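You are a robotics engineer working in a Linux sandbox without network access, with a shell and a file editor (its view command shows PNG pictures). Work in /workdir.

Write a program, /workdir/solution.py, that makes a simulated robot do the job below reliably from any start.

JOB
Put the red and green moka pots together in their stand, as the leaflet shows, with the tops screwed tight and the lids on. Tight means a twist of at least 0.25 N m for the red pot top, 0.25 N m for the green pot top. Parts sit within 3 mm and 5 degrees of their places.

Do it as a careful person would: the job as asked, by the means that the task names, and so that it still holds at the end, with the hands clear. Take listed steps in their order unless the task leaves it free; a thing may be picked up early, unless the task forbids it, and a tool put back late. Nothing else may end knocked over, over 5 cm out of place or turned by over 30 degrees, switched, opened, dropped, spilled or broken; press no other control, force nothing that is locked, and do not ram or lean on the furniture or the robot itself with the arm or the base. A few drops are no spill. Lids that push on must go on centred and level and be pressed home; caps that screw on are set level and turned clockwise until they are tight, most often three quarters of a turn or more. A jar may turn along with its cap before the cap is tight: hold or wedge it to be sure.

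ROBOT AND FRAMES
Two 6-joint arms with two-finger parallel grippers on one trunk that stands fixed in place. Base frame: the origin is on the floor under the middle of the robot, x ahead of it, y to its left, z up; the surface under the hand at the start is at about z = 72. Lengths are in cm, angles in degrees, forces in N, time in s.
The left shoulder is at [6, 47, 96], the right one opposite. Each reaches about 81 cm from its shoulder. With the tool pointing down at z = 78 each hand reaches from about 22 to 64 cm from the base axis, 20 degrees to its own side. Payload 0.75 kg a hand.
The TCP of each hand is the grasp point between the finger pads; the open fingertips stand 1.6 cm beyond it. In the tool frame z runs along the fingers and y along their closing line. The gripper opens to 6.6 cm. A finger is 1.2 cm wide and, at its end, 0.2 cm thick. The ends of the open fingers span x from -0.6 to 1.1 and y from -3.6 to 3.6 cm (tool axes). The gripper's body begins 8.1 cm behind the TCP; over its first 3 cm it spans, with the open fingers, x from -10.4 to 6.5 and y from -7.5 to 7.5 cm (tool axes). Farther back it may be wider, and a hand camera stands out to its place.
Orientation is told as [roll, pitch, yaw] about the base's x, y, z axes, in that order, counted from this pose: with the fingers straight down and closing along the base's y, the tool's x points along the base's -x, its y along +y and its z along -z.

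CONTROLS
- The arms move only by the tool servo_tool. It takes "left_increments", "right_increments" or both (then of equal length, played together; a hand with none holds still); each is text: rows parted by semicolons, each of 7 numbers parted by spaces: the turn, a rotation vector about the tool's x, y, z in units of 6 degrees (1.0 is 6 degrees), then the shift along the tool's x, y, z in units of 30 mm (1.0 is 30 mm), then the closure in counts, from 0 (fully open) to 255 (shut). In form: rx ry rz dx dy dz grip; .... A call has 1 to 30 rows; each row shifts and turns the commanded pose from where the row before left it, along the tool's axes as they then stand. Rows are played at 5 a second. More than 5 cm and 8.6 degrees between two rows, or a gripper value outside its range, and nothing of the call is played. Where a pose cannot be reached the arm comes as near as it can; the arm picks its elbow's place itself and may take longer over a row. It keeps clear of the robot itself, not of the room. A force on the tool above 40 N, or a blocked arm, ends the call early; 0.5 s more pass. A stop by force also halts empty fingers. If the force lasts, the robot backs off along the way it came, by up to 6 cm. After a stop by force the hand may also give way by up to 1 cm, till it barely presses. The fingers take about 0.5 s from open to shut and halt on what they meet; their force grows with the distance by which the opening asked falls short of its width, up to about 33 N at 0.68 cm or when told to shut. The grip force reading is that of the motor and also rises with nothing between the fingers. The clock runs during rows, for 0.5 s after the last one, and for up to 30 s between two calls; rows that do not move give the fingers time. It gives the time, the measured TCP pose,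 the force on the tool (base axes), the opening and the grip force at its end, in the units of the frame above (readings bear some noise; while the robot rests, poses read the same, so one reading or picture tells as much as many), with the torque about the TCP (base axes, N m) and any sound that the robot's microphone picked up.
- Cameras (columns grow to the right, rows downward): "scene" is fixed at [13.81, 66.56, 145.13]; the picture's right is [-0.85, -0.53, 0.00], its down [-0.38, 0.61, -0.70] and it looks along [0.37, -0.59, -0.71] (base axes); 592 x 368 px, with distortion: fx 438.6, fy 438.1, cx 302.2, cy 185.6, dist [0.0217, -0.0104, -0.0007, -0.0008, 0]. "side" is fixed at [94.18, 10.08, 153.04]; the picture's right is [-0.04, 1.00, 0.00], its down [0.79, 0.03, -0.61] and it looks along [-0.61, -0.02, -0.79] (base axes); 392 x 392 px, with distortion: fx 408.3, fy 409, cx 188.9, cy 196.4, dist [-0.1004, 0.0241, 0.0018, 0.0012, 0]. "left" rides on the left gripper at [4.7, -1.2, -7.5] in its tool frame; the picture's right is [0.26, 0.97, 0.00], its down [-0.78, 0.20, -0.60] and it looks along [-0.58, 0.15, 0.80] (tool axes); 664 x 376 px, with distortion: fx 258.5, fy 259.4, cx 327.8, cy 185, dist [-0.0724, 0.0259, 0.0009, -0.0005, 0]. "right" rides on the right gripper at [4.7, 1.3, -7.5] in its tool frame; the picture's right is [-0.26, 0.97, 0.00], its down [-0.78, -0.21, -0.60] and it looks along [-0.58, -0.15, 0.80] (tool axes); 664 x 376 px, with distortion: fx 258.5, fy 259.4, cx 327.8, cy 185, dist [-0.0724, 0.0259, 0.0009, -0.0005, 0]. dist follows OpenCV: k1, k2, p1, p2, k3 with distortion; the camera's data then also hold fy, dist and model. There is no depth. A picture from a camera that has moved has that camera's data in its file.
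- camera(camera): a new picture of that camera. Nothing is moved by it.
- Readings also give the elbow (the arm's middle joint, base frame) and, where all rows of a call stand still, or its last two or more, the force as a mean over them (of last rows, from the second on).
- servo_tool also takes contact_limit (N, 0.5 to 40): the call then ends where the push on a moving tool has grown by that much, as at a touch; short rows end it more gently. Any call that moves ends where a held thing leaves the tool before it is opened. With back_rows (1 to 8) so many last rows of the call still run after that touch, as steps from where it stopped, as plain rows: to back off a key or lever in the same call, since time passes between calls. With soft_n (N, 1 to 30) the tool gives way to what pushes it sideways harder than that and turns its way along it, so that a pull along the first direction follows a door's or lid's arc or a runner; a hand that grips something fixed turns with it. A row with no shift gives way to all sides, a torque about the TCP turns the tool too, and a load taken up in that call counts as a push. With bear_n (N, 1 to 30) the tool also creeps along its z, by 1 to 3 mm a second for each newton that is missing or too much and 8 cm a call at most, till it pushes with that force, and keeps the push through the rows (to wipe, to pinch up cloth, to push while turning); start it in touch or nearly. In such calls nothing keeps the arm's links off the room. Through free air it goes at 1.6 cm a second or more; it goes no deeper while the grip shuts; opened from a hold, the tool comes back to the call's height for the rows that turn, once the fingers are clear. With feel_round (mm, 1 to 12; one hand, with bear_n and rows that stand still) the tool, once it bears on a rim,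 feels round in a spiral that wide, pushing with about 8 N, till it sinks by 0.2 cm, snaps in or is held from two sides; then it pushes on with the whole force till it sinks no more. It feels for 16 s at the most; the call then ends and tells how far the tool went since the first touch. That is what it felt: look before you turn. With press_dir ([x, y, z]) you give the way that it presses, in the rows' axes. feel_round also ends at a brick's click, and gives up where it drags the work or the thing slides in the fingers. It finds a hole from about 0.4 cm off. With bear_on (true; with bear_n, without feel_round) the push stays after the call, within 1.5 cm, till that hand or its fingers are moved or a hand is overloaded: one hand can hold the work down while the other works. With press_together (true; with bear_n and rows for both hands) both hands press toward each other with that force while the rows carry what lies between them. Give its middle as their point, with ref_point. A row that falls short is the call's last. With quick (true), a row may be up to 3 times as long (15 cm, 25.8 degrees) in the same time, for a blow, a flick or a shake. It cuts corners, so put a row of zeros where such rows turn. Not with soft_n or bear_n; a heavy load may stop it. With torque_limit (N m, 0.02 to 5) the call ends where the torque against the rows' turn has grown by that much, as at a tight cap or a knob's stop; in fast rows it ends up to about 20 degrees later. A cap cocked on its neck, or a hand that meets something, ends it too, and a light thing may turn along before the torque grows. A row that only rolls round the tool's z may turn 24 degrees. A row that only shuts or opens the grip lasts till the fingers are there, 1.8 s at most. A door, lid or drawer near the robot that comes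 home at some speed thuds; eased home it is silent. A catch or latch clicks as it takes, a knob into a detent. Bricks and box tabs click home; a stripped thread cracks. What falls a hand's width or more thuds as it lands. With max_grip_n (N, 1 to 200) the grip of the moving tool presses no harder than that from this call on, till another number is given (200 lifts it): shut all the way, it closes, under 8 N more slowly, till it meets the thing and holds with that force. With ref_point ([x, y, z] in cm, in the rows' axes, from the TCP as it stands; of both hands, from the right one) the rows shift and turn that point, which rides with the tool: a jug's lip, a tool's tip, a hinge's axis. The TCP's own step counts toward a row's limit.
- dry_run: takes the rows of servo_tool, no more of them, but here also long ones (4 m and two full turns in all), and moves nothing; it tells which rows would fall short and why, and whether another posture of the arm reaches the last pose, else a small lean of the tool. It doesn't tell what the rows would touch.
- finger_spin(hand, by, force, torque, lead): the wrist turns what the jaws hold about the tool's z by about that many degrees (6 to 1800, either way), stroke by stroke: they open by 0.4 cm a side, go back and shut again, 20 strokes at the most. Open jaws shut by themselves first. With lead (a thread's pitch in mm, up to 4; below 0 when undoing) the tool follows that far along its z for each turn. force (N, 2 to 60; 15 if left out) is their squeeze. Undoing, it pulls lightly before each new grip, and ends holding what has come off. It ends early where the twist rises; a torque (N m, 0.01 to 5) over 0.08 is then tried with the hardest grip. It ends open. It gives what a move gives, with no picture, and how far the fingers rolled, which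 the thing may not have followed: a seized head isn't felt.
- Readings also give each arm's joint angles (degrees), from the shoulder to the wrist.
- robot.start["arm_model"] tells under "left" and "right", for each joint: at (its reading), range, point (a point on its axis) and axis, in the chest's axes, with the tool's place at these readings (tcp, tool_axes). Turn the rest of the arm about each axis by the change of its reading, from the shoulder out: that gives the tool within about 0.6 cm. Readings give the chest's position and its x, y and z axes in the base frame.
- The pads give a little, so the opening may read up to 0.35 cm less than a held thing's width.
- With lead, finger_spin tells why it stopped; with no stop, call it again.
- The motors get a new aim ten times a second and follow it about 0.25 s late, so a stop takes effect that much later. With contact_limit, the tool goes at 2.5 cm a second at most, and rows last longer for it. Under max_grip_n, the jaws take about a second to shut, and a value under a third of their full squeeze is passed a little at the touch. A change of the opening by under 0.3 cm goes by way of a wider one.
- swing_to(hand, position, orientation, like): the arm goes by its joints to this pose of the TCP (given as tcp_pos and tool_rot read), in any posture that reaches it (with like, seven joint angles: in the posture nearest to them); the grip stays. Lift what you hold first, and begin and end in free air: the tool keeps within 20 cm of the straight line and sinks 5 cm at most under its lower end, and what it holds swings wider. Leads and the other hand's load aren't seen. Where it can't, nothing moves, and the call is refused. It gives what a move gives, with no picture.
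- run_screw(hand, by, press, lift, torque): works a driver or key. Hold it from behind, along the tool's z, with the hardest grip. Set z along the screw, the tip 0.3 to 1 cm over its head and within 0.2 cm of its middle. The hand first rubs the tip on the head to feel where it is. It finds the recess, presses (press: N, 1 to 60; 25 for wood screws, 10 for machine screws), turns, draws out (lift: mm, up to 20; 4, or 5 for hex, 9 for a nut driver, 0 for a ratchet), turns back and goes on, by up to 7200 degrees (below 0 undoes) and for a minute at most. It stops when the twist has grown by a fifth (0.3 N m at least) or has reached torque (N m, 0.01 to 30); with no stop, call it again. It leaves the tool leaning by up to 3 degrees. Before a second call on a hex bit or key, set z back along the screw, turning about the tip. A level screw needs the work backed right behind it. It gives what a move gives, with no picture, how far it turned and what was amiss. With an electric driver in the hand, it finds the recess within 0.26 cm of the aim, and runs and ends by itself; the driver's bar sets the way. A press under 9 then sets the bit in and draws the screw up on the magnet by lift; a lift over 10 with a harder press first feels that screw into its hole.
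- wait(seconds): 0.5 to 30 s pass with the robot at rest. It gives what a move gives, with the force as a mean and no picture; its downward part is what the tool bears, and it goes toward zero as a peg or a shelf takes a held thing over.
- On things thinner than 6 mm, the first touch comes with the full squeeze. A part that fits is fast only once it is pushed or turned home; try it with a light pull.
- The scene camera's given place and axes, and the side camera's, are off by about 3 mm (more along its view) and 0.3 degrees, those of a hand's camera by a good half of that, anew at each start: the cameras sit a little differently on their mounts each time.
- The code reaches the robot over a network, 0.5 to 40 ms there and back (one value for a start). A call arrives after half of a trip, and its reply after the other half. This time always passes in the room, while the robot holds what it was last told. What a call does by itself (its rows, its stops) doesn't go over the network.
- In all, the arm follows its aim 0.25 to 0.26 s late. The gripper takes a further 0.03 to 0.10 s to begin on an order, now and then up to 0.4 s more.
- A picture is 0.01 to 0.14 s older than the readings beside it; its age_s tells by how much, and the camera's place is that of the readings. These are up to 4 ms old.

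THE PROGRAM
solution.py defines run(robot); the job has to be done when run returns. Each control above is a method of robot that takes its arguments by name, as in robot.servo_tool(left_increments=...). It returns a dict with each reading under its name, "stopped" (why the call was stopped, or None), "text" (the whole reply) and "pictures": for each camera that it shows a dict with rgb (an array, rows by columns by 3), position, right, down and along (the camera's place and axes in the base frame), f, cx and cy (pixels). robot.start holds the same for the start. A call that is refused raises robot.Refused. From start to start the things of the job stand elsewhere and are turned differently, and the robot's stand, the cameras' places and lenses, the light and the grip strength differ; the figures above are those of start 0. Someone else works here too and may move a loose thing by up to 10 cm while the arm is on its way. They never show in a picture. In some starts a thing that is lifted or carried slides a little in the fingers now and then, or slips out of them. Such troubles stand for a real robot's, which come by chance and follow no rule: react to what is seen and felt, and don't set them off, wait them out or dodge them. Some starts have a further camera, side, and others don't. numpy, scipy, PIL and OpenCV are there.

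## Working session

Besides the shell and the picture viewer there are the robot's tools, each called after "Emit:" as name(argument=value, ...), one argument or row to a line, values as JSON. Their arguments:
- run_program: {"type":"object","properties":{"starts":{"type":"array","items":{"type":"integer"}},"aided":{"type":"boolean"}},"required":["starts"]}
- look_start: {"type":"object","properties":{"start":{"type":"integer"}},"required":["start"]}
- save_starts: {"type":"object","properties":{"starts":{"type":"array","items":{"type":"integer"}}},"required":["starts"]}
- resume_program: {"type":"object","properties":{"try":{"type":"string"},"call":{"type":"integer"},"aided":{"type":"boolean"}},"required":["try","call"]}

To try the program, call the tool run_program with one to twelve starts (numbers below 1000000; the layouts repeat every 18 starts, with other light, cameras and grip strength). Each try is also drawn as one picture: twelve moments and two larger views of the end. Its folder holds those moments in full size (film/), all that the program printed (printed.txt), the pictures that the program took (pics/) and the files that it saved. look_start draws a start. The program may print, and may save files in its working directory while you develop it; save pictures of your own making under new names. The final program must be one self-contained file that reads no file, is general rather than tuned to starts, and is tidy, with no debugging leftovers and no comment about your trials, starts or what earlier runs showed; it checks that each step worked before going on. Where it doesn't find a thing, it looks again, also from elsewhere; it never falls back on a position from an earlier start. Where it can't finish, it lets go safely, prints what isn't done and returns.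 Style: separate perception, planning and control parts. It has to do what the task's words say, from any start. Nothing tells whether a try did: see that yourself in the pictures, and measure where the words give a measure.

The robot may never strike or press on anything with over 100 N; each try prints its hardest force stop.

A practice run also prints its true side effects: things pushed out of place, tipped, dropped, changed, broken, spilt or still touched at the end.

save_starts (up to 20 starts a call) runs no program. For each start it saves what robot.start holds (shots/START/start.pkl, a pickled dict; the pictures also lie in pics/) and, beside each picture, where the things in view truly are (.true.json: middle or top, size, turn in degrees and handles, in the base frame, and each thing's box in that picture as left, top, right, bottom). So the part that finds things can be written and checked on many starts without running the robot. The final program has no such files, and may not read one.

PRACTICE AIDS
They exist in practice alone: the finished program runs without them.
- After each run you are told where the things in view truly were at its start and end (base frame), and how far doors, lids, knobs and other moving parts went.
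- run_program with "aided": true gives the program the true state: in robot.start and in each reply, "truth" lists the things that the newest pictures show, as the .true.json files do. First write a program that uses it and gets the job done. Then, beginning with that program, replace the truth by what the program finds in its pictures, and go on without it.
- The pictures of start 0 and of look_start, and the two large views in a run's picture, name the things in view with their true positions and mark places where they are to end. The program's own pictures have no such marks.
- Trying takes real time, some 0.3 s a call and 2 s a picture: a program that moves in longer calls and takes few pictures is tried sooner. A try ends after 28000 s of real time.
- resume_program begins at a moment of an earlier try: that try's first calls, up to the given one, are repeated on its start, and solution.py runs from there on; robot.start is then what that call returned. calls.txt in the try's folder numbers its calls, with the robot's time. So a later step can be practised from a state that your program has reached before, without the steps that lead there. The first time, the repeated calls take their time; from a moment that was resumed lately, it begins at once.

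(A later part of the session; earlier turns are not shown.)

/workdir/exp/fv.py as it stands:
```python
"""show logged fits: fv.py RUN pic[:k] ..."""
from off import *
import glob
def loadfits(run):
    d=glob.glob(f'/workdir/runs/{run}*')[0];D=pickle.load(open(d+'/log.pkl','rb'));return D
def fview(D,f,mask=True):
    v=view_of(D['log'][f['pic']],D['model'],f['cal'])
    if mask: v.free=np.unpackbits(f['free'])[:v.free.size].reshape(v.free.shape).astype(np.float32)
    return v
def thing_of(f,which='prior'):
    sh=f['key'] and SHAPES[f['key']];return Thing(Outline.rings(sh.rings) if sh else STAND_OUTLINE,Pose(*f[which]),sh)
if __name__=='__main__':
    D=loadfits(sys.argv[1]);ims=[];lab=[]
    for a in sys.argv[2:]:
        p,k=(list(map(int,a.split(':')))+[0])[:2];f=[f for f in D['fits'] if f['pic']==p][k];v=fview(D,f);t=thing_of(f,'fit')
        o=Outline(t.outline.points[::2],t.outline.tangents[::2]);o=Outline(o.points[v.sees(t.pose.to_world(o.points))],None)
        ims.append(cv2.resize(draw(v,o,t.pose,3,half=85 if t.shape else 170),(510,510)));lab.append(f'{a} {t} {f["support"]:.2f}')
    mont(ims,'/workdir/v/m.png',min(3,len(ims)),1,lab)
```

Emit:
run_program(
  starts=[110,112,113,114,115,117,118,119],
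  aided=true,
)

```text
start 110: the program ran to its end; ended at 1367 s after 1316 calls; force stops 0; side effects: none; picture: runs/033_start110/film.png
truly, at the start (base frame, cm): pot stand middle [43.0, -2.2, 74.4], turned 87.0 degrees; large boiler middle [32.6, 12.9, 76.3], turned -91.0 degrees; large filled funnel middle [57.3, -7.9, 75.9], turned 125.0 degrees; large gasket middle [36.6, 21.9, 73.6], turned -100.0 degrees; large filter plate middle [55.1, 13.0, 74.5], turned -91.0 degrees; red pot lid middle [41.7, 14.0, 74.7], turned -177.0 degrees; small boiler middle [31.1, -10.5, 75.9], turned -55.0 degrees; small filled funnel middle [51.7, 0.6, 75.5], turned -69.0 degrees; small gasket middle [30.4, 3.5, 73.6], turned 92.0 degrees; small filter plate middle [54.9, -15.0, 74.5], turned -91.0 degrees; green pot lid middle [30.4, -22.0, 74.7], turned -173.0 degrees; red pot top middle [56.2, 20.6, 76.9], turned 172.0 degrees; green pot top middle [50.5, -24.0, 76.4], turned -17.0 degrees; walnut divider middle [37.7, -42.5, 73.0], turned -90.0 degrees; walnut divider middle [55.0, -42.5, 73.0], turned -90.0 degrees; oak linen tray middle [59.2, -42.5, 73.8], turned -90.0 degrees
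truly, at the end (base frame, cm): pot stand middle [40.5, -1.8, 74.4], turned 82.0 degrees; large boiler middle [39.7, -7.9, 77.8], turned 72.0 degrees; large filled funnel middle [39.8, -7.9, 78.3], turned -62.0 degrees; large gasket middle [39.8, -7.9, 81.0], turned 86.0 degrees; large filter plate middle [39.7, -7.8, 81.8], turned 18.0 degrees; red pot lid middle [39.7, -7.9, 87.9], turned 123.0 degrees; small boiler middle [41.3, 4.1, 77.4], turned -149.0 degrees; small filled funnel middle [41.3, 4.2, 77.9], turned -179.0 degrees; small gasket middle [41.3, 4.2, 80.2], turned -41.0 degrees; small filter plate middle [41.3, 4.1, 81.0], turned 180.0 degrees; green pot lid middle [41.3, 4.1, 86.1], turned -112.0 degrees; red pot top middle [39.6, -9.5, 83.3], turned 84.0 degrees; green pot top middle [41.2, 2.6, 82.0], turned 87.0 degrees; walnut divider middle [37.7, -42.5, 73.0], turned -90.0 degrees; yellow bar cloth middle [35.4, 35.4, 74.1]; red napkin middle [51.1, 34.2, 73.6]
Setback: the small boiler didn't go in
Setback: the large gasket didn't go in
Setback: the large gasket didn't go in
Both pots are put together.
calls 1316 pics 102 t 1367.1 real 950

start 112: the program ran to its end; ended at 1108 s after 1085 calls; force stops 0; side effects: none; picture: runs/033_start112/film.png
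truly, at the start (base frame, cm): pot stand middle [40.5, 12.0, 74.4], turned -90.0 degrees; large boiler middle [26.4, 24.0, 76.3], turned 20.0 degrees; large filled funnel middle [51.5, 7.0, 75.9], turned -90.0 degrees; large gasket middle [29.8, 8.5, 73.6], turned -139.0 degrees; large filter plate middle [51.5, 26.0, 74.5], turned -90.0 degrees; red pot lid middle [26.9, 34.2, 74.7], turned 154.0 degrees; small boiler middle [54.6, -8.4, 75.9], turned 177.0 degrees; small filled funnel middle [51.5, 17.0, 75.5], turned -90.0 degrees; small gasket middle [29.0, 16.5, 73.6], turned -90.0 degrees; small filter plate middle [51.5, -2.0, 74.5], turned -90.0 degrees; green pot lid middle [26.0, -9.7, 74.7], turned 115.0 degrees; red pot top middle [40.4, 30.0, 76.9], turned -13.0 degrees; green pot top middle [37.8, -5.5, 76.4], turned -9.0 degrees; moka parts board middle [40.0, 12.0, 73.4], turned -90.0 degrees; walnut divider middle [32.7, -27.5, 73.0], turned -90.0 degrees; walnut divider middle [50.0, -27.5, 73.0], turned -90.0 degrees
truly, at the end (base frame, cm): pot stand middle [40.4, 12.1, 74.4], turned -89.0 degrees; large boiler middle [40.2, 18.0, 77.8], turned -179.0 degrees; large filled funnel middle [40.2, 18.0, 78.3], turned 66.0 degrees; large gasket middle [40.2, 17.9, 81.0], turned 17.0 degrees; large filter plate middle [40.2, 17.8, 81.8], turned 42.0 degrees; red pot lid middle [40.2, 18.0, 87.9], turned 147.0 degrees; small boiler middle [40.3, 6.1, 77.4], turned -14.0 degrees; small filled funnel middle [40.3, 6.1, 77.9], turned 39.0 degrees; small gasket middle [40.3, 6.1, 80.2], turned 76.0 degrees; small filter plate middle [40.2, 6.1, 81.0], turned 63.0 degrees; green pot lid middle [40.4, 6.1, 86.1], turned 136.0 degrees; red pot top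 middle [40.3, 19.6, 83.3], turned -92.0 degrees; green pot top middle [40.2, 7.7, 82.0], turned -87.0 degrees; yellow bar cloth middle [30.4, 50.4, 74.1]; red napkin middle [46.1, 49.2, 73.6]; walnut divider middle [32.7, -27.5, 73.0], turned -90.0 degrees
Setback: the large boiler doesn't sit right
Setback: the large boiler didn't go in
Both pots are put together.
calls 1085 pics 89 t 1108.0 real 781

start 113: the program ran to its end; ended at 1256 s after 1217 calls; force stops 0; side effects: none; picture: runs/033_start113/film.png
truly, at the start (base frame, cm): pot stand middle [45.5, 7.0, 74.4], turned -90.0 degrees; large boiler middle [31.4, 20.1, 76.3], turned 159.0 degrees; large filled funnel middle [55.9, -16.6, 75.9], turned 112.0 degrees; large gasket middle [34.0, 2.5, 73.6], turned -90.0 degrees; large filter plate middle [56.5, 21.0, 74.5], turned -90.0 degrees; red pot lid middle [34.1, 32.3, 74.7], turned 124.0 degrees; small boiler middle [34.0, -6.7, 75.9], turned -90.0 degrees; small filled funnel middle [59.1, 13.6, 75.5], turned 97.0 degrees; small gasket middle [36.1, 9.9, 73.6], turned 104.0 degrees; small filter plate middle [56.5, -7.0, 74.5], turned -90.0 degrees; green pot lid middle [34.0, -16.0, 74.7], turned -90.0 degrees; red pot top middle [51.9, 30.2, 76.9], turned -45.0 degrees; green pot top middle [45.0, -11.7, 76.4], turned 77.0 degrees; moka parts board middle [45.0, 7.0, 73.4], turned -90.0 degrees; walnut divider middle [37.7, -32.5, 73.0], turned -90.0 degrees; walnut divider middle [55.0, -32.5, 73.0], turned -90.0 degrees
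truly, at the end (base frame, cm): pot stand middle [43.6, 9.4, 74.4], turned -90.0 degrees; large boiler middle [43.5, 15.4, 77.8], turned -17.0 degrees; large filled funnel middle [43.5, 15.4, 78.3], turned -28.0 degrees; large gasket middle [43.5, 15.4, 81.0], turned 51.0 degrees; large filter plate middle [43.6, 15.5, 81.8], turned 61.0 degrees; red pot lid middle [43.5, 15.4, 87.9], turned 111.0 degrees; small boiler middle [43.7, 3.5, 77.4], turned -14.0 degrees; small filled funnel middle [43.7, 3.5, 77.9], turned 140.0 degrees; small gasket middle [43.6, 3.5, 80.2], turned 107.0 degrees; small filter plate middle [43.7, 3.5, 81.0], turned -22.0 degrees; green pot lid middle [43.7, 3.5, 86.1], turned -45.0 degrees; red pot top middle [43.4, 17.0, 83.3], turned -88.0 degrees; green pot top middle [43.5, 5.1, 82.0], turned -85.0 degrees; yellow bar cloth middle [35.4, 45.4, 74.1]; walnut divider middle [37.7, -32.5, 73.0], turned -90.0 degrees; red napkin middle [51.1, 44.2, 73.6]
Setback: the small boiler slipped in the fingers
Both pots are put together.
calls 1217 pics 99 t 1256.0 real 903

start 114: the program ran to its end; ended at 1040 s after 1049 calls; force stops 0; side effects: none; picture: runs/033_start114/film.png
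truly, at the start (base frame, cm): pot stand middle [43.2, 7.6, 74.4], turned -90.0 degrees; large boiler middle [31.7, 21.3, 76.3], turned -90.0 degrees; large filled funnel middle [45.8, -8.6, 75.9], turned 170.0 degrees; large gasket middle [28.3, 5.4, 73.6], turned 91.0 degrees; large filter plate middle [54.2, 21.6, 74.5], turned -90.0 degrees; red pot lid middle [29.9, 34.2, 74.7], turned 90.0 degrees; small boiler middle [28.0, -6.3, 75.9], turned -180.0 degrees; small filled funnel middle [57.6, 11.9, 75.5], turned -110.0 degrees; small gasket middle [53.6, 32.9, 73.6], turned 151.0 degrees; small filter plate middle [54.2, -6.4, 74.5], turned -90.0 degrees; green pot lid middle [56.2, -13.4, 74.7], turned 37.0 degrees; red pot top middle [44.3, 28.6, 76.9], turned 180.0 degrees; green pot top middle [45.9, -16.9, 76.4], turned 179.0 degrees; moka parts board middle [42.7, 7.6, 73.4], turned -90.0 degrees; walnut divider middle [37.7, -32.5, 73.0], turned -90.0 degrees; walnut divider middle [55.0, -32.5, 73.0], turned -90.0 degrees
truly, at the end (base frame, cm): pot stand middle [40.2, 8.6, 74.4], turned -91.0 degrees; large boiler middle [40.3, 14.5, 77.8], turned -106.0 degrees; large filled funnel middle [40.3, 14.5, 78.3], turned 131.0 degrees; large gasket middle [40.3, 14.5, 81.0], turned 86.0 degrees; large filter plate middle [40.3, 14.5, 81.8], turned -127.0 degrees; red pot lid middle [40.3, 14.5, 87.9], turned 76.0 degrees; small boiler middle [40.2, 2.6, 77.4], turned 93.0 degrees; small filled funnel middle [40.2, 2.6, 77.9], turned 129.0 degrees; small gasket middle [40.2, 2.6, 80.2], turned -23.0 degrees; small filter plate middle [40.3, 2.6, 81.0], turned 180.0 degrees; green pot lid middle [40.2, 2.6, 86.1], turned 60.0 degrees; red pot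 top middle [40.2, 16.1, 83.3], turned -87.0 degrees; green pot top middle [40.1, 4.2, 82.0], turned -86.0 degrees; yellow bar cloth middle [35.4, 45.4, 74.1]; walnut divider middle [37.7, -32.5, 73.0], turned -90.0 degrees; red napkin middle [51.1, 44.2, 73.6]
Both pots are put together.
calls 1049 pics 86 t 1039.9 real 739

start 115: the program ran to its end; ended at 1173 s after 1176 calls; force stops 0; side effects: none; picture: runs/033_start115/film.png
truly, at the start (base frame, cm): pot stand middle [44.9, 7.1, 74.4], turned -90.0 degrees; large boiler middle [34.4, 17.2, 76.3], turned 174.0 degrees; large filled funnel middle [53.9, 8.4, 75.9], turned 114.0 degrees; large gasket middle [33.0, 7.9, 73.6], turned 109.0 degrees; large filter plate middle [55.9, 21.1, 74.5], turned -90.0 degrees; red pot lid middle [38.4, 28.6, 74.7], turned 139.0 degrees; small boiler middle [41.4, -9.2, 75.9], turned -177.0 degrees; small filled funnel middle [47.3, 21.7, 75.5], turned 16.0 degrees; small gasket middle [46.7, 30.7, 73.6], turned -179.0 degrees; small filter plate middle [55.9, -6.9, 74.5], turned -90.0 degrees; green pot lid middle [30.9, -12.4, 74.7], turned -108.0 degrees; red pot top middle [56.1, 30.0, 76.9], turned 108.0 degrees; green pot top middle [56.4, -15.4, 76.4], turned -71.0 degrees; moka parts board middle [44.4, 7.1, 73.4], turned -90.0 degrees; walnut divider middle [37.7, -32.5, 73.0], turned -90.0 degrees; walnut divider middle [55.0, -32.5, 73.0], turned -90.0 degrees
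truly, at the end (base frame, cm): pot stand middle [43.1, 9.4, 74.4], turned -92.0 degrees; large boiler middle [43.4, 15.4, 77.8], turned 156.0 degrees; large filled funnel middle [43.4, 15.3, 78.3], turned 90.0 degrees; large gasket middle [43.4, 15.4, 81.0], turned 72.0 degrees; large filter plate middle [43.3, 15.4, 81.8], turned -95.0 degrees; red pot lid middle [43.3, 15.4, 87.9], turned 128.0 degrees; small boiler middle [42.8, 3.4, 77.4], turned 67.0 degrees; small filled funnel middle [42.9, 3.5, 77.9], turned 176.0 degrees; small gasket middle [42.9, 3.5, 80.2], turned 18.0 degrees; small filter plate middle [42.8, 3.5, 81.0], turned 139.0 degrees; green pot lid middle [42.8, 3.4, 86.1], turned -90.0 degrees; red pot top middle [43.3, 17.0, 83.3], turned -89.0 degrees; green pot top middle [42.8, 5.0, 82.0], turned -88.0 degrees; yellow bar cloth middle [35.4, 45.4, 74.1]; walnut divider middle [37.7, -32.5, 73.0], turned -90.0 degrees; red napkin middle [51.1, 44.2, 73.6]
Setback: the large boiler doesn't sit right
Setback: the large boiler doesn't sit right
Both pots are put together.
calls 1176 pics 94 t 1173.3 real 856

start 117: the program ran to its end; ended at 1191 s after 1150 calls; force stops 0; side effects: none; picture: runs/033_start117/film.png
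truly, at the start (base frame, cm): pot stand middle [45.5, 12.0, 74.4], turned -90.0 degrees; large boiler middle [35.1, 25.0, 76.3], turned -173.0 degrees; large filled funnel middle [57.9, 12.2, 75.9], turned -94.0 degrees; large gasket middle [34.0, 7.5, 73.6], turned -90.0 degrees; large filter plate middle [56.5, 26.0, 74.5], turned -90.0 degrees; red pot lid middle [45.3, 32.0, 74.7], turned -35.0 degrees; small boiler middle [31.8, -2.2, 75.9], turned 20.0 degrees; small filled funnel middle [54.8, -11.6, 75.5], turned -174.0 degrees; small gasket middle [34.0, 16.5, 73.6], turned -90.0 degrees; small filter plate middle [56.5, -2.0, 74.5], turned -90.0 degrees; green pot lid middle [32.1, -10.6, 74.7], turned 180.0 degrees; red pot top middle [58.5, 35.6, 76.9], turned 87.0 degrees; green pot top middle [46.6, -9.0, 76.4], turned -180.0 degrees; walnut divider middle [37.7, -27.5, 73.0], turned -90.0 degrees; moka parts board middle [45.0, 12.0, 73.4], turned -90.0 degrees; walnut divider middle [55.0, -27.5, 73.0], turned -90.0 degrees
truly, at the end (base frame, cm): pot stand middle [43.3, 10.0, 74.4], turned -89.0 degrees; large boiler middle [43.3, 16.0, 77.8], turned -179.0 degrees; large filled funnel middle [43.4, 16.0, 78.3], turned -106.0 degrees; large gasket middle [43.3, 16.0, 81.0], turned -126.0 degrees; large filter plate middle [43.3, 16.0, 81.8], turned -117.0 degrees; red pot lid middle [43.3, 16.0, 87.9], turned -54.0 degrees; small boiler middle [43.5, 4.0, 77.4], turned -67.0 degrees; small gasket middle [43.5, 4.0, 80.2], turned 130.0 degrees; small filter plate middle [43.5, 4.0, 81.0], turned 156.0 degrees; green pot lid middle [43.5, 4.0, 86.1], turned -163.0 degrees; red pot top middle [43.2, 17.6, 83.3], turned -86.0 degrees; green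 pot top middle [43.4, 5.6, 82.0], turned -87.0 degrees; yellow bar cloth middle [35.4, 50.4, 74.1]; red napkin middle [51.1, 49.2, 73.6]; walnut divider middle [37.7, -27.5, 73.0], turned -90.0 degrees; walnut divider middle [55.0, -27.5, 73.0], turned -90.0 degrees
Setback: the small top slipped in the fingers
Both pots are put together.
calls 1150 pics 93 t 1190.8 real 844

start 118: the program ran to its end; ended at 392 s after 302 calls; force stops 0; side effects: none; picture: runs/033_start118/film.png
truly, at the start (base frame, cm): pot stand middle [41.5, 10.8, 74.4], turned -87.0 degrees; large boiler middle [30.5, 27.7, 76.3], turned -86.0 degrees; large filled funnel middle [53.8, 9.6, 75.9], turned 49.0 degrees; large gasket middle [31.4, 7.4, 73.6], turned -157.0 degrees; large filter plate middle [51.5, 26.0, 74.5], turned -90.0 degrees; red pot lid middle [31.0, 37.9, 74.7], turned -152.0 degrees; small boiler middle [29.0, -1.7, 75.9], turned -90.0 degrees; small filled funnel middle [52.4, 32.5, 75.5], turned -85.0 degrees; small gasket middle [27.0, 16.5, 73.6], turned -165.0 degrees; small filter plate middle [51.5, -2.0, 74.5], turned -90.0 degrees; green pot lid middle [26.4, -12.0, 74.7], turned 67.0 degrees; red pot top middle [41.6, 33.0, 76.9], turned 180.0 degrees; green pot top middle [41.6, -9.0, 76.4], turned 180.0 degrees; moka parts board middle [40.0, 12.0, 73.4], turned -90.0 degrees; walnut divider middle [32.7, -27.5, 73.0], turned -90.0 degrees; walnut divider middle [50.0, -27.5, 73.0], turned -90.0 degrees
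truly, at the end (base frame, cm): pot stand middle [41.5, 10.8, 74.4], turned -87.0 degrees; large boiler middle [41.1, 16.8, 77.8], turned -93.0 degrees; large filled funnel middle [52.2, 8.6, 75.5], turned 52.0 degrees; large gasket middle [31.4, 7.4, 73.6], turned -157.0 degrees; large filter plate middle [51.5, 26.0, 74.5], turned -90.0 degrees; red pot lid middle [31.0, 37.9, 74.7], turned -152.0 degrees; small boiler middle [41.9, 4.7, 77.4], turned -75.0 degrees; small filled funnel middle [52.4, 32.5, 75.5], turned -85.0 degrees; small gasket middle [27.0, 16.5, 73.6], turned -165.0 degrees; small filter plate middle [51.5, -2.0, 74.5], turned -90.0 degrees; green pot lid middle [26.4, -12.0, 74.7], turned 67.0 degrees; red pot top middle [41.6, 33.0, 76.9], turned -180.0 degrees; green pot top middle [41.6, -9.0, 76.4], turned 180.0 degrees; yellow bar cloth middle [30.4, 50.4, 74.1]; red napkin middle [46.1, 49.2, 73.6]; walnut divider middle [32.7, -27.5, 73.0], turned -90.0 degrees
Setback: the large funnel slipped in the fingers
Setback: the large funnel isn't where it was
Setback: the large funnel isn't where it was
Stopped: the large funnel can't be found
Not done: the large funnel isn't in its place; the large gasket isn't in its place; the large plate isn't in its place; the large top isn't in its place; the large lid isn't in its place; the small funnel isn't in its place; the small gasket isn't in its place; the small plate isn't in its place; the small top isn't in its place; the small lid isn't in its place
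calls 302 pics 88 t 392.4 real 234

start 119: the program ran to its end; ended at 1064 s after 1057 calls; force stops 0; side effects: none; picture: runs/033_start119/film.png
truly, at the start (base frame, cm): pot stand middle [45.5, 17.0, 74.4], turned -90.0 degrees; large boiler middle [34.0, 30.7, 76.3], turned -90.0 degrees; large filled funnel middle [56.5, 12.0, 75.9], turned -90.0 degrees; large gasket middle [34.0, 12.5, 73.6], turned -90.0 degrees; large filter plate middle [56.5, 31.0, 74.5], turned -90.0 degrees; red pot lid middle [33.9, 42.9, 74.7], turned -44.0 degrees; small boiler middle [36.6, 4.9, 75.9], turned 8.0 degrees; small filled funnel middle [59.7, 20.2, 75.5], turned 51.0 degrees; small gasket middle [34.9, 20.6, 73.6], turned -72.0 degrees; small filter plate middle [56.5, 3.0, 74.5], turned -90.0 degrees; green pot lid middle [36.9, -4.3, 74.7], turned 160.0 degrees; red pot top middle [53.5, 40.6, 76.9], turned -87.0 degrees; green pot top middle [46.6, -4.0, 76.4], turned -180.0 degrees; red napkin middle [51.1, 54.3, 73.6]; moka parts board middle [45.0, 17.0, 73.4], turned -90.0 degrees; yellow bar cloth middle [35.3, 55.5, 74.1]
truly, at the end (base frame, cm): pot stand middle [45.6, 16.7, 74.4], turned -92.0 degrees; large boiler middle [45.9, 22.7, 77.8], turned 67.0 degrees; large filled funnel middle [45.8, 22.8, 78.3], turned 65.0 degrees; large gasket middle [45.9, 22.8, 81.0], turned 81.0 degrees; red pot lid middle [45.8, 22.7, 87.9], turned -65.0 degrees; small boiler middle [45.6, 10.7, 77.4], turned -150.0 degrees; small filled funnel middle [45.5, 10.7, 77.9], turned -151.0 degrees; small gasket middle [45.5, 10.7, 80.2], turned 74.0 degrees; small filter plate middle [45.5, 10.7, 81.0], turned 72.0 degrees; green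 pot lid middle [45.6, 10.7, 86.1], turned 173.0 degrees; red pot top middle [45.9, 24.3, 83.3], turned -90.0 degrees; green pot top middle [45.4, 12.3, 82.0], turned -85.0 degrees; yellow bar cloth middle [35.3, 55.5, 74.1]; red napkin middle [51.1, 54.3, 73.6]; walnut divider middle [37.7, -22.5, 73.0], turned -90.0 degrees; moka parts board middle [45.0, 17.0, 73.4], turned -90.0 degrees
Both pots are put together.
calls 1057 pics 89 t 1064.2 real 805
```

```bash
cd /workdir; for s in 110 112 115; do echo "=== $s"; grep -B8 -A1 SETBACK runs/033_start$s/log.txt | grep -v "== step\|  rise\|grasp" | cut -c1-200; done
```

```text
=== 110
  [30 #153] measure_hold/measure_hold small boiler [40.61  5.08 76.5 ] d [-0.02 -0.   -0.02] tilt [0.4 0.9] sup 0.94 seen 0.91  | true [40.   4.9 76.5] off [ 0.61  0.18 -0.  ] t1 y-54.0
  [30 #153] measure_base/measure_stand stand [40.47 -0.52 73.02] d [ 0.04 -0.01 -0.02] tilt [0. 0.] sup 1.00 seen 0.15  | true [39.8 -0.8 73.2] off [ 0.67  0.28 -0.18] t0 y86.0
  settle True 4 [-0.01  0.02 -1.12] [ 0.17 -0.03 -0.06]
  sink left 1.09 8 [0.03 0.04] p [40.69  5.14 79.28] F [-9.4, -13.0, 9.3] M [-0.19, 0.11, -0.03] w 5.11 16.1
!! SETBACK 1 the small boiler didn't go in | lost None
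--
  [45 #348] measure_hold/measure_hold large gasket [ 35.97 -10.91  82.65] d [0.02 0.01 0.08] tilt [ 0.2 -0.3] sup 0.68 seen 0.85  | true [ 35.2 -11.2  82.6] off [0.77 0.29 0.05] t1 y-80.0
  [45 #348] line_up/measure_base large funnel [40.26 -6.5  75.62] d [0.09 0.06 0.08] tilt [-0.   0.1] sup 0.83 seen 1.00  | true [39.4 -6.8 75.7] off [ 0.86  0.3  -0.08] t0 y135.0
  settle True 6 [-0.01  0.02 -1.16] [-0.09 -0.21 -0.07]
  sink left 0.98 7 [-0.07  0.03] p [40.14 -6.18 82.63] F [5.4, -6.7, 7.9] M [0.21, 0.15, -0.04] w 5.27 15.8
!! SETBACK 1 the large gasket didn't go in | lost None
  [46 #368] measure_hold/measure_hold large gasket [ 37.18 -10.09  82.56] d [-0.22  0.2  -0.06] tilt [0.1 0.7] sup 0.63 seen 0.85  | true [ 36.6 -10.6  82.2] off [0.58 0.51 0.36] t5 y-80.0
  [46 #368] line_up/measure_base large funnel [40.26 -6.46 75.59] d [0.01 0.04 0.05] tilt [-0.   0.1] sup 0.70 seen 0.82  | true [39.4 -6.7 75.7] off [ 0.86  0.24 -0.11] t0 y134.0
  settle True 5 [-0.02 -0.01 -0.98] [-0.24 -0.18 -0.09]
  sink left 1.08 8 [-0.06  0.07] p [40.36 -6.39 82.79] F [3.0, -6.3, 7.5] M [0.22, 0.26, -0.05] w 5.27 16.3
!! SETBACK 2 the large gasket didn't go in | lost None
=== 112
  [24 #69] measure_hold/measure_hold large boiler [41.62 17.12 78.04] d [-0.04  0.03 -0.  ] tilt [ 0.1 -0.5] sup 0.70 seen 0.87  | true [41.7 16.9 77.9] off [-0.08  0.22  0.14] t0 y28.0
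  [24 #69] measure_base/measure_stand stand [40.42 12.19 73.26] d [ 0.01  0.   -0.02] tilt [0. 0.] sup 0.95 seen 0.31  | true [40.5 12.  73.2] off [-0.08  0.19  0.06] t0 y-90.0
  settle True 9 [ 0.    0.05 -1.94] [-0.02 -0.06  0.17]
  sink left 0.61 24 [0.   0.01] p [40.23 18.2  79.86] F [-5.3, 4.6, 11.1] M [0.17, 0.17, 0.01] w 5.91 19.9
  grip (6.6,) p [40.17 18.3  79.99] F [-6.6, 5.3, 0.9] M [-0.12, -0.15, -0.04] w 6.58 0.1 
  [25 #115] put_in_place/let_go large boiler [40.19 18.36 75.32] d [-0.15  0.17  0.54] tilt [-1.4  0.8] sup 0.72 seen 1.00  | true [40.5 18.1 74.7] off [-0.31  0.26  0.62] t0 y28.0
!! SETBACK 1 the large boiler doesn't sit right | lost None
--
  [28 #139] measure_hold/measure_hold large boiler [41.47 17.42 77.72] d [ 0.06 -0.12  0.13] tilt [-1.9  1.7] sup 0.61 seen 0.88  | true [41.6 17.3 77.2] off [-0.13  0.12  0.52] t5 y28.0
  [28 #139] measure_base/measure_stand stand [40.45 12.19 73.3 ] d [ 0.03 -0.    0.02] tilt [-0. -0.] sup 0.95 seen 0.30  | true [40.5 12.  73.2] off [-0.05  0.19  0.1 ] t0 y-90.0
  settle False 10 [-0.14  0.11 -1.92] [ 0.05  0.25 -0.08]
  sink left 1.15 10 [ 0.1  -0.03] p [40.16 18.25 80.68] F [-2.6, 1.5, 9.0] M [0.23, 0.25, -0.05] w 5.91 17.0
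!! SETBACK 2 the large boiler didn't go in | lost None
=== 115
  [26 #93] measure_hold/measure_hold large boiler [42.43 15.06 77.32] d [ 0.06 -0.03 -0.  ] tilt [-0.7 -0.1] sup 0.77 seen 0.77  | true [43.  14.9 77.3] off [-0.57  0.16  0.02] t0 y169.0
  [26 #93] measure_base/measure_stand stand [42.13  8.86 73.05] d [ 0.02 -0.05 -0.07] tilt [0.  0.1] sup 0.81 seen 0.23  | true [42.7  8.7 73.2] off [-0.57  0.16 -0.15] t0 y-90.0
  settle True 10 [-0.03  0.02 -1.74] [-0.31  0.05 -0.25]
  sink left 0.63 19 [0.   0.08] p [42.18 14.8  79.55] F [-8.7, 7.1, 11.9] M [0.21, 0.28, -0.05] w 5.84 19.2
  grip (6.6,) p [42.38 14.95 79.62] F [-2.6, 1.5, 1.3] M [0.11, 0.22, 0.04] w 6.61 0.2 
  [27 #136] put_in_place/let_go large boiler [42.22 15.05 75.11] d [0.09 0.26 0.5 ] tilt [-2.   0.9] sup 0.78 seen 1.00  | true [42.8 14.8 74.7] off [-0.58  0.25  0.41] t0 y170.0
!! SETBACK 1 the large boiler doesn't sit right | lost None
--
  [30 #160] measure_hold/measure_hold large boiler [43.7  13.99 77.44] d [ 0.09 -0.08  0.09] tilt [-2.9  1.9] sup 0.67 seen 0.82  | true [44.2 13.8 77.1] off [-0.5   0.19  0.34] t5 y171.0
  [30 #160] measure_base/measure_stand stand [42.12  8.9  73.09] d [-0.    0.04 -0.02] tilt [0. 0.] sup 0.83 seen 0.29  | true [42.7  8.7 73.2] off [-0.58  0.2  -0.11] t0 y-90.0
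  settle True 10 [ 0.03  0.04 -1.69] [-0.12 -0.03 -0.02]
  sink left 0.70 20 [-0.08  0.06] p [42.22 14.92 80.06] F [0.8, -1.6, 10.0] M [0.28, 0.23, -0.08] w 5.8 19.6
  grip (6.6,) p [42.46 15.06 80.16] F [-6.0, 5.2, 2.3] M [0.12, 0.19, 0.04] w 6.6 0.1 
  [31 #204] put_in_place/let_go large boiler [42.28 14.93 75.12] d [0.07 0.09 0.51] tilt [-1.9  0.5] sup 0.76 seen 1.00  | true [42.9 14.7 74.7] off [-0.62  0.23  0.42] t0 y171.0
!! SETBACK 2 the large boiler doesn't sit right | lost None
```

```bash
cd /workdir; for s in 113 117 118; do echo "=== $s"; grep -B7 -A6 "SETBACK.*slipped" runs/033_start$s/log.txt | cut -c1-200; grep -B1 -A1 "left the tool" runs/033_start$s/trace.txt | cut -c1-330; done
```

```text
=== 113
  settle True 1 [ 0.04 -0.12 -3.31] [-0.19 -0.01  0.07]
  sink left -0.04 11 [ 0.18 -0.33] p [33.57 -6.07 77.46] F [-8.9, 15.8, 1.9] M [-0.25, -0.13, 0.01] w 6.62 0.0
  grip (0.0, 20) p [33.69 -6.19 77.45] F [-4.2, 7.7, 2.5] M [-0.15, -0.14, 0.02] w 5.08 18.7 
  [29 #145] measure_hold/measure_hold small boiler [33.84 -6.39 73.24] d [0.06 0.09 0.03] tilt [ 0.5 -1.1] sup 0.68 seen 0.92  | true [34.1 -6.8 73.2] off [-0.26  0.41  0.04] t0 y-90.0
    grasp [0.41 0.05 4.2 ] [-10.   -0.2]
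  rise 4 [ 0.   -0.01  0.81] 
== step at call 149 t 168 real 120
!! SETBACK 1 the small boiler slipped in the fingers | lost small boiler
== step at call 160 t 189 real 130
pick small boiler left lean 9 yaw -62->-49 cost 0.6 spot None
  [35 #162] step/pick small boiler [33.78 -6.24 73.2 ] d [-0.02  0.04 -0.03] tilt [ 0.1 -0.3] sup 0.69 seen 1.00  | true [34.  -6.5 73.2] off [-0.22  0.26 -0.  ] t0 y-93.0
  settle True 1 [-0.    0.13 -3.81] [0.22 0.03 0.44]
  sink left -0.25 15 [ 0.05 -0.02] p [33.68 -6.12 77.24] F [0.2, 0.1, 1.1] M [0.0, -0.04, 0.01] w 6.61 0.0
  grip (0.0, 20) p [33.72 -6.06 77.14] F [0.2, -2.0, 3.1] M [0.29, 0.11, -0.01] w 5.04 19.0 
149 servo_tool left rows 1 {} p [33.82, -6.85, 78.41] rot [-1.5, -10.6, -59.2] F [5.5, -11.6, -6.5] M [-0.24, -0.08, 0.06] w 5.08 19.0 []
150 servo_tool left rows 17 {} p [38.36, -2.35, 87.49] rot [-1.0, -12.0, -53.7] F [-10.2, 13.8, -1.8] M [-0.07, -0.18, 0.05] w 1.34 0.1 ['stopped in row 10 (left hand): the held thing left the tool; the commanded pose is now the measured one']
151 servo_tool left rows 4 {} p [38.32, -2.46, 87.42] rot [-0.8, -12.0, -53.9] F [-9.3, 14.6, -1.1] M [-0.22, -0.07, -0.01] w 0.03 0.0 []
=== 117
  settle True 1 [-0.08 -0.06 -3.22] [ 0.11  0.03 -0.18]
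  sink left -0.23 14 [ 0.08 -0.1 ] p [45.4  -8.38 78.82] F [-6.5, -8.1, 2.2] M [0.21, -0.13, 0.0] w 6.6 0.1
  grip (0.0, 30) p [45.49 -8.42 78.83] F [-5.6, -6.8, 2.3] M [0.09, 0.02, -0.05] w 5.18 32.9 
  [68 #790] measure_hold/measure_hold small top [45.33 -8.48 73.33] d [0.05 0.06 0.01] tilt [-0.1 -0.3] sup 0.78 seen 0.64  | true [45.1 -9.  73.2] off [0.23 0.52 0.13] t0 y180.0
    grasp [ 2.15 -0.03  5.06] [-20.7  -0.2]
  rise 6 [-0.12 -0.07  0.7 ] 
== step at call 796 t 797 real 550
!! SETBACK 1 the small top slipped in the fingers | lost small top
== step at call 807 t 817 real 562
pick small top right lean 21 yaw 14->54 cost 4.2 spot None
  [74 #809] step/pick small top [ 43.8  -10.19  73.34] d [0.05 0.03 0.09] tilt [-0.  -0.1] sup 0.86 seen 1.00  | true [ 43.5 -10.6  73.2] off [0.3  0.4  0.14] t0 y-177.0
  settle True 0 [-0.01 -0.08 -3.48] [-0.02  0.26 -0.01]
  sink left -0.04 10 [ 0.03 -0.02] p [ 43.96 -10.13  79.04] F [-0.6, 0.7, 3.6] M [-0.16, 0.19, -0.11] w 6.57 0.0
  grip (0.0, 30) p [ 43.98 -10.13  79.03] F [-2.5, -0.6, 8.3] M [-0.4, 0.05, -0.08] w 5.2 32.8 
796 servo_tool right rows 1 {} p [45.48, -9.85, 79.34] rot [-0.7, -18.3, 14.2] F [-0.1, 0.2, -7.1] M [0.13, -0.1, 0.02] w 5.18 32.9 []
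797 servo_tool right rows 18 {} p [45.35, -9.32, 90.21] rot [-1.8, -17.2, 16.7] F [8.0, 8.6, 1.2] M [-0.1, 0.19, -0.05] w 0.01 23.7 ['stopped in row 10 (right hand): the held thing left the tool; the commanded pose is now the measured one']
798 servo_tool right rows 4 {} p [45.38, -9.4, 90.21] rot [-1.9, -17.2, 16.6] F [8.1, 8.5, -0.6] M [0.02, 0.05, 0.0] w 0.01 23.9 []
=== 118
  [30 #169] step/pick large funnel [54.2  10.18 73.28] d [ 0.05 -0.01 -0.04] tilt [-0.2 -0. ] sup 0.98 seen 1.00  | true [53.8  9.6 73.2] off [0.4  0.58 0.08] t0 y49.0
  settle True 4 [ 0.01 -0.14 -1.2 ] [-0.08  0.09 -0.05]
  sink left -0.11 5 [0.03 0.04] p [53.99 10.26 79.61] F [-5.0, 3.9, 2.9] M [-0.14, -0.11, 0.01] w 6.2 0.0
  grip (0.0, 15) p [53.98 10.24 79.5 ] F [3.4, -2.7, 4.6] M [0.22, 0.13, 0.01] w 4.7 12.8 
  [31 #181] measure_hold/measure_hold large funnel [54.17 10.19 73.33] d [-0.03  0.02  0.06] tilt [ 0.9 -0.5] sup 0.81 seen 0.77  | true [53.8  9.6 73.2] off [0.37 0.59 0.13] t1 y49.0
    grasp [1.13 0.08 6.06] [-13.1   0.1]
  rise 5 [-0.01  0.01  1.7 ] stopped in row 1 (left hand): the held thing left the tool; the commanded pose is now the measured one
!! SETBACK 1 the large funnel slipped in the fingers | lost large funnel
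== step at call 197 t 211 real 144
pick large funnel left lean 9 yaw -40->-40 cost 0.4 spot None
  [37 #199] step/pick large funnel [51.73  8.35 72.03] d [ 0.19 -0.01 -0.03] tilt [0.3 0. ] sup 0.18 seen 1.00 NONE | true [52.2  8.6 71.7] off [-0.47 -0.25  0.33] t40 y52.0
!! SETBACK 2 the large funnel isn't where it was | lost large funnel
== step at call 209 t 233 real 154
pick large funnel left lean 9 yaw -40->-40 cost 0.4 spot None
185 servo_tool left rows 1 {} p [53.69, 9.76, 80.71] rot [-1.5, -12.6, -34.1] F [12.4, -7.8, -3.8] M [0.08, 0.26, -0.01] w 4.81 0.0 []
186 servo_tool left rows 1 {} p [53.68, 9.73, 81.24] rot [-1.6, -12.7, -34.1] F [-4.5, 4.8, -0.9] M [-0.15, -0.18, -0.03] w 1.89 0.0 ['stopped in row 1 (left hand): the held thing left the tool; the commanded pose is now the measured one']
187 servo_tool left rows 4 {} p [53.68, 9.72, 81.25] rot [-1.6, -12.7, -34.1] F [-3.1, 2.1, -0.7] M [-0.08, -0.04, -0.03] w 0.0 8.8 []
```

```bash
cd /workdir; cat exp/bias.py | head -30; python3 exp/bias.py 031 033 | cut -c1-250 | tail -20; python3 exp/gaps.py 031 033 | cut -c1-400; grep -A8 "SETBACK 1 the small boiler" runs/033_start110/log.txt | cut -c1-200;  grep "pick small boiler" runs/033_start110/log.txt; awk '$1>=155 && $1<=170' runs/033_start110/trace.txt | cut -c1-150
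```

```text
"""relative error of the line-up in the hand's frame: bias.py RUN..."""
import sys,glob,re,numpy as np,collections
np.set_printoptions(precision=2,suppress=True)
rows=collections.defaultdict(list)
vec=lambda s:np.array(s.split(),float)
for r in sys.argv[1:]:
  for d in sorted(glob.glob(f'/workdir/runs/{r}*')):
    L=open(d+'/log.txt').read().split('\n');yaw=0
    for i,l in enumerate(L):
        p=re.match(r'pick \w+ \w+ (\w+) lean (\d+) yaw (-?\d+)->(-?\d+)',l)
        if p: yaw=np.radians(float(p[4]));side=p[1];lean=int(p[2])
        m=re.search(r'(line_up|measure_base)/(measure_base|measure_stand) .*sup ([\d.]+).*off \[(.*?)\]',l)
        if m and 'NONE' not in l and 'measure_hold' in L[i-2]:
            h=re.search(r'measure_hold (\w+) (\w+) .*sup ([\d.]+).*off \[(.*?)\] t(\d+)',L[i-2])
            s=next((re.search(r'sink left (-?[\d.]+)',x) for x in L[i+1:i+4] if 'sink left' in x),None)
            if not(h and s): continue
            rel=vec(h[4])-vec(m[4]);c,n=np.cos(yaw),np.sin(yaw)
            rows[h[2],h[1]].append((rel[0]*c+rel[1]*n,(-rel[0]*n+rel[1]*c)*(1 if side=='left' else -1),rel[2],rel[0],rel[1],lean,float(s[1])-.6,d[-11:]+side))
for k,v in rows.items():
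    a=np.array([x[:7] for x in v]);print(k,len(v),'mean ahead/side/z, x/y',a[:,:5].mean(0),'sd',a[:,:5].std(0))
for s in('large','small'):
    for x in rows['top',s]: print(s,np.array(x[:7]),x[7])
large [-0.1  -0.02  0.09 -0.09  0.05  0.    0.16] 33_start117left
large [-0.03  0.01  0.   -0.02  0.02  0.    0.03] 33_start119left
small [ 0.14 -0.03  0.22  0.07 -0.13  3.   -0.08] 31_start100left
small [0.01 0.12 0.16 0.09 0.08 0.   0.03] 31_start101left
small [-0.14 -0.1   0.22 -0.16 -0.06 12.    0.07] 31_start102right
small [ 0.37 -0.05  0.01  0.2  -0.32 15.    1.18] 31_start103left
small [-0.14 -0.14  0.27 -0.2   0.02 15.    0.18] 31_start103left
small [0.   0.03 0.1  0.02 0.02 0.   0.05] 31_start104left
small [-0.14  0.07  0.09 -0.04  0.15  0.   -0.01] 31_start105left
small [-0.1   0.04  0.15 -0.05  0.09  0.    0.09] 31_start106left
small [-0.07  0.    0.3  -0.04 -0.06 18.    0.05] 31_start107right
small [-0.05  0.09  0.16  0.05 -0.09 18.    0.06] 31_start108right
small [-0.03 -0.1   0.07 -0.1   0.03 21.    0.11] 031_start92right
small [-0.09  0.03  0.11 -0.03 -0.09 18.    0.1 ] 33_start110right
small [-0.01  0.05  0.1   0.03  0.04 15.    0.02] 33_start112left
small [-0.14  0.09  0.11 -0.01 -0.16 21.    0.15] 33_start113right
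small [-0.11 -0.12  0.12 -0.16 -0.02 12.   -0.07] 33_start114right
small [-0.02  0.09  0.1   0.06 -0.07 18.    0.02] 33_start115right
small [-0.3   0.01  0.18 -0.17 -0.25 21.    0.09] 33_start117right
small [0.03 0.1  0.04 0.09 0.05 0.   0.08] 33_start119left
boiler 41 gap pct [-0.21 -0.02  0.05  0.13  0.55] rel [0.07 0.14 0.48]
    gap 0.55 rel 0.11 dz 0.42 sup 0.61 heldtilt 5 after -1 33_start112 l
    gap 0.49 rel 0.12 dz 0.18 sup 0.94 heldtilt 1 after -1 33_start110 s
    gap 0.14 rel 0.05 dz 0.22 sup 0.63 heldtilt 1 after 0 31_start101 s
    gap 0.13 rel 0.07 dz 0.16 sup 0.69 heldtilt 2 after 0 31_start108 s
    gap 0.13 rel 0.04 dz 0.22 sup 0.60 heldtilt 1 after 0 31_start103 s
    gap 0.12 rel 0.04 dz 0.16 sup 0.70 heldtilt 0 after 0 33_start117 l
funnel 34 gap pct [-0.14 -0.04  0.03  0.14  0.17] rel [0.11 0.17 0.5 ]
    gap 0.17 rel 0.50 dz 0.32 sup 0.47 heldtilt 5 after 0 031_start92 l
    gap 0.17 rel 0.10 dz 0.25 sup 0.87 heldtilt 2 after 0 31_start107 l
    gap 0.16 rel 0.12 dz 0.20 sup 0.71 heldtilt 1 after 0 31_start102 l
    gap 0.15 rel 0.07 dz 0.08 sup 0.86 heldtilt 1 after 0 33_start110 l
    gap 0.12 rel 0.20 dz 0.28 sup 0.67 heldtilt 3 after 0 33_start112 s
    gap 0.07 rel 0.19 dz 0.19 sup 0.73 heldtilt 1 after 0 33_start114 s
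gasket 38 gap pct [-0.12 -0.03  0.04  0.26  0.48] rel [0.07 0.12 0.39]
    gap 0.48 rel 0.39 dz 0.47 sup 0.63 heldtilt 5 after -1 33_start110 l
    gap 0.44 rel 0.04 dz 0.01 sup 0.68 heldtilt 1 after -1 031_start92 s
    gap 0.41 rel 0.09 dz 0.07 sup 0.65 heldtilt 1 after -1 31_start102 l
    gap 0.38 rel 0.09 dz 0.13 sup 0.68 heldtilt 1 after -1 33_start110 l
    gap 0.21 rel 0.13 dz 0.13 sup 0.66 heldtilt 0 after 0 31_start106 l
    gap 0.18 rel 0.04 dz -0.02 sup 0.71 heldtilt 1 after 0 31_start106 s
plate 34 gap pct [-0.12 -0.05  0.03  0.09  0.19] rel [0.08 0.15 0.22]
    gap 0.19 rel 0.09 dz 0.12 sup 0.74 heldtilt 1 after 0 31_start101 s
    gap 0.13 rel 0.08 dz 0.10 sup 0.87 heldtilt 1 after 0 33_start119 s
    gap 0.09 rel 0.14 dz 0.11 sup 0.73 heldtilt 1 after 0 33_start117 s
    gap 0.09 rel 0.10 dz -0.05 sup 0.94 heldtilt 1 after 0 31_start103 l
    gap 0.09 rel 0.09 dz 0.03 sup 0.99 heldtilt 1 after 0 33_start113 s
    gap 0.09 rel 0.04 dz 0.13 sup 0.92 heldtilt 1 after 0 33_start115 l
top 35 gap pct [-0.08 -0.01  0.05  0.13  1.18] rel [0.11 0.22 0.38]
    gap 1.18 rel 0.38 dz 0.01 sup 0.49 heldtilt 2 after -1 31_start103 s
    gap 0.18 rel 0.20 dz 0.27 sup 0.57 heldtilt 1 after 0 31_start103 s
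    gap 0.16 rel 0.10 dz 0.09 sup 0.70 heldtilt 0 after 0 33_start117 l
    gap 0.15 rel 0.16 dz 0.11 sup 0.85 heldtilt 2 after 0 33_start113 s
    gap 0.11 rel 0.26 dz 0.06 sup 0.60 heldtilt 1 after 0 33_start110 l
    gap 0.11 rel 0.10 dz 0.07 sup 0.76 heldtilt 0 after 0 031_start92 s
lid 37 gap pct [-0.01  0.03  0.09  0.19  0.25] rel [0.07 0.13 0.17]
    gap 0.25 rel 0.05 dz 0.11 sup 0.77 heldtilt 1 after 0 33_start117 s
    gap 0.21 rel 0.09 dz 0.13 sup 0.69 heldtilt 1 after 0 33_start113 s
    gap 0.19 rel 0.11 dz 0.11 sup 0.68 heldtilt 1 after 0 31_start104 s
    gap 0.19 rel 0.08 dz 0.23 sup 0.73 heldtilt 1 after 0 31_start101 s
    gap 0.19 rel 0.08 dz 0.06 sup 0.85 heldtilt 1 after 0 33_start117 l
    gap 0.16 rel 0.07 dz 0.15 sup 0.75 heldtilt 1 after 0 031_start92 s
!! SETBACK 1 the small boiler didn't go in | lost None
== step at call 172 t 200 real 140
  [31 #174] measure_hold/measure_hold small boiler [40.98  5.66 76.73] d [0.28 0.48 0.09] tilt [-5. -9.] sup 0.76 seen 0.81  | true [40.1  5.  76.2] off [0.88 0.66 0.53] t11 y-52.0
    grasp [0.21 0.03 4.23] [-3.8 -0.9]
  [31 #174] measure_base/measure_stand stand [40.5  -0.59 72.98] d [ 0.02 -0.07 -0.06] tilt [0.  0.1] sup 0.78 seen 0.24  | true [39.8 -0.8 73.2] off [ 0.7   0.21 -0.22] t0 y86.0
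  settle False 10 [ 0.05  0.14 -1.52] [-2.87  1.96 -0.23]
  sink left 0.47 25 [-0.01 -0.08] p [40.71  5.2  78.64] F [9.4, 14.0, 8.8] M [-0.19, 0.1, -0.07] w 5.09 16.5
  grip (6.6,) p [40.54  4.94 77.97] F [-11.1, -16.5, 1.8] M [0.21, -0.14, 0.0] w 6.56 0.0 
  rise 10 [ 0.03 -0.07  3.51] 
pick small boiler right lean 15 yaw 55->56 cost 1.9 spot None
  [28 #133] step/pick small boiler [ 31.84 -10.31  73.13] d [-0.01 -0.01  0.06] tilt [0.1 0.2] sup 0.90 seen 1.00  | true [ 31.1 -10.5  73.2] off [ 0.74  0.19 -0.07] t0 y-55.0
155 servo_tool right rows 1 {} p [40.14, 3.9, 79.62] rot [-0.9, -11.2, 57.4] F [-6.9, -8.7, 1.4] M [-0.23, 0.11, 0.01] w 5.11 16.2 []
156 servo_tool right rows 1 {} p [40.29, 4.1, 79.63] rot [-0.9, -11.6, 57.4] F [-4.1, -5.7, 0.4] M [-0.24, 0.16, -0.03] w 5.11 16.4 []
157 servo_tool right rows 1 {} p [40.38, 4.15, 79.69] rot [-0.9, -11.8, 57.4] F [-9.9, -15.0, 1.6] M [0.02, -0.03, -0.06] w 5.11 16.4 []
158 servo_tool right rows 1 {} p [40.46, 4.16, 79.76] rot [-0.9, -11.9, 57.4] F [-10.8, -15.6, 0.4] M [0.17, -0.12, -0.01] w 5.11 16.2 []
159 servo_tool right rows 1 {} p [40.47, 4.15, 79.71] rot [-0.9, -11.9, 57.4] F [-3.6, -4.6, 1.8] M [-0.25, 0.15, -0.03] w 5.11 16.7 []
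160 servo_tool right rows 1 {} p [40.6, 4.36, 79.67] rot [-0.7, -12.7, 57.2] F [3.1, 4.0, 2.5] M [-0.26, 0.13, 0.06] w 5.11 16.4 []
161 servo_tool right rows 1 {} p [40.59, 4.33, 79.55] rot [-0.7, -12.7, 57.2] F [2.1, 3.6, 3.9] M [-0.03, 0.04, -0.03] w 5.11 16.3 []
162 servo_tool right rows 1 {} p [40.47, 4.16, 79.3] rot [-0.8, -12.3, 57.2] F [-0.2, 0.1, 3.9] M [0.12, -0.08, 0.02] w 5.13 16.5 []
163 servo_tool right rows 1 {} p [40.46, 4.14, 79.27] rot [-0.8, -12.2, 57.2] F [3.0, 6.2, 4.2] M [-0.09, 0.03, -0.03] w 5.13 16.2 []
164 servo_tool right rows 1 {} p [40.46, 4.14, 79.26] rot [-0.8, -12.2, 57.2] F [-0.7, -1.3, 6.0] M [-0.21, 0.15, 0.01] w 5.13 16.7 []
165 servo_tool right rows 1 {} p [40.45, 4.13, 79.24] rot [-0.8, -12.2, 57.4] F [-9.8, -12.1, 7.2] M [-0.07, 0.06, -0.08] w 5.13 16.1 []
166 servo_tool right rows 1 {} p [40.42, 4.12, 79.13] rot [-0.8, -12.1, 57.5] F [-9.4, -13.0, 9.3] M [-0.19, 0.11, -0.03] w 5.11 16.1 []
167 servo_tool right rows 1 {} p [40.45, 4.24, 79.2] rot [-0.7, -12.3, 57.4] F [-5.2, -8.6, -1.7] M [0.12, -0.07, 0.02] w 5.11 15.9 []
168 servo_tool right rows 1 {} p [40.44, 4.2, 79.23] rot [-0.7, -12.2, 57.4] F [-0.6, -0.2, -3.6] M [0.2, -0.11, 0.0] w 5.11 15.9 []
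169 servo_tool right rows 1 {} p [40.38, 4.07, 79.22] rot [-0.7, -11.7, 57.4] F [3.6, 6.6, -4.4] M [0.21, -0.18, 0.02] w 5.11 16.2 []
170 servo_tool right rows 1 {} p [40.34, 3.88, 79.42] rot [-0.9, -11.3, 57.5] F [8.1, 11.7, -4.2] M [-0.17, 0.18, 0.01] w 5.11 16.2 []
```

```bash
cd /workdir/exp; python3 fv.py 033_start112 25 26 28; cp ../v/m.png ../v/m1.png;  python3 fv.py 033_start115 27 28 31; python3 -c "
import cv2,numpy as np
cv2.imwrite('/workdir/v/m.png',np.vstack([cv2.imread('/workdir/v/m1.png'),cv2.imread('/workdir/v/m.png')]))"
```

```text
(no output)
```

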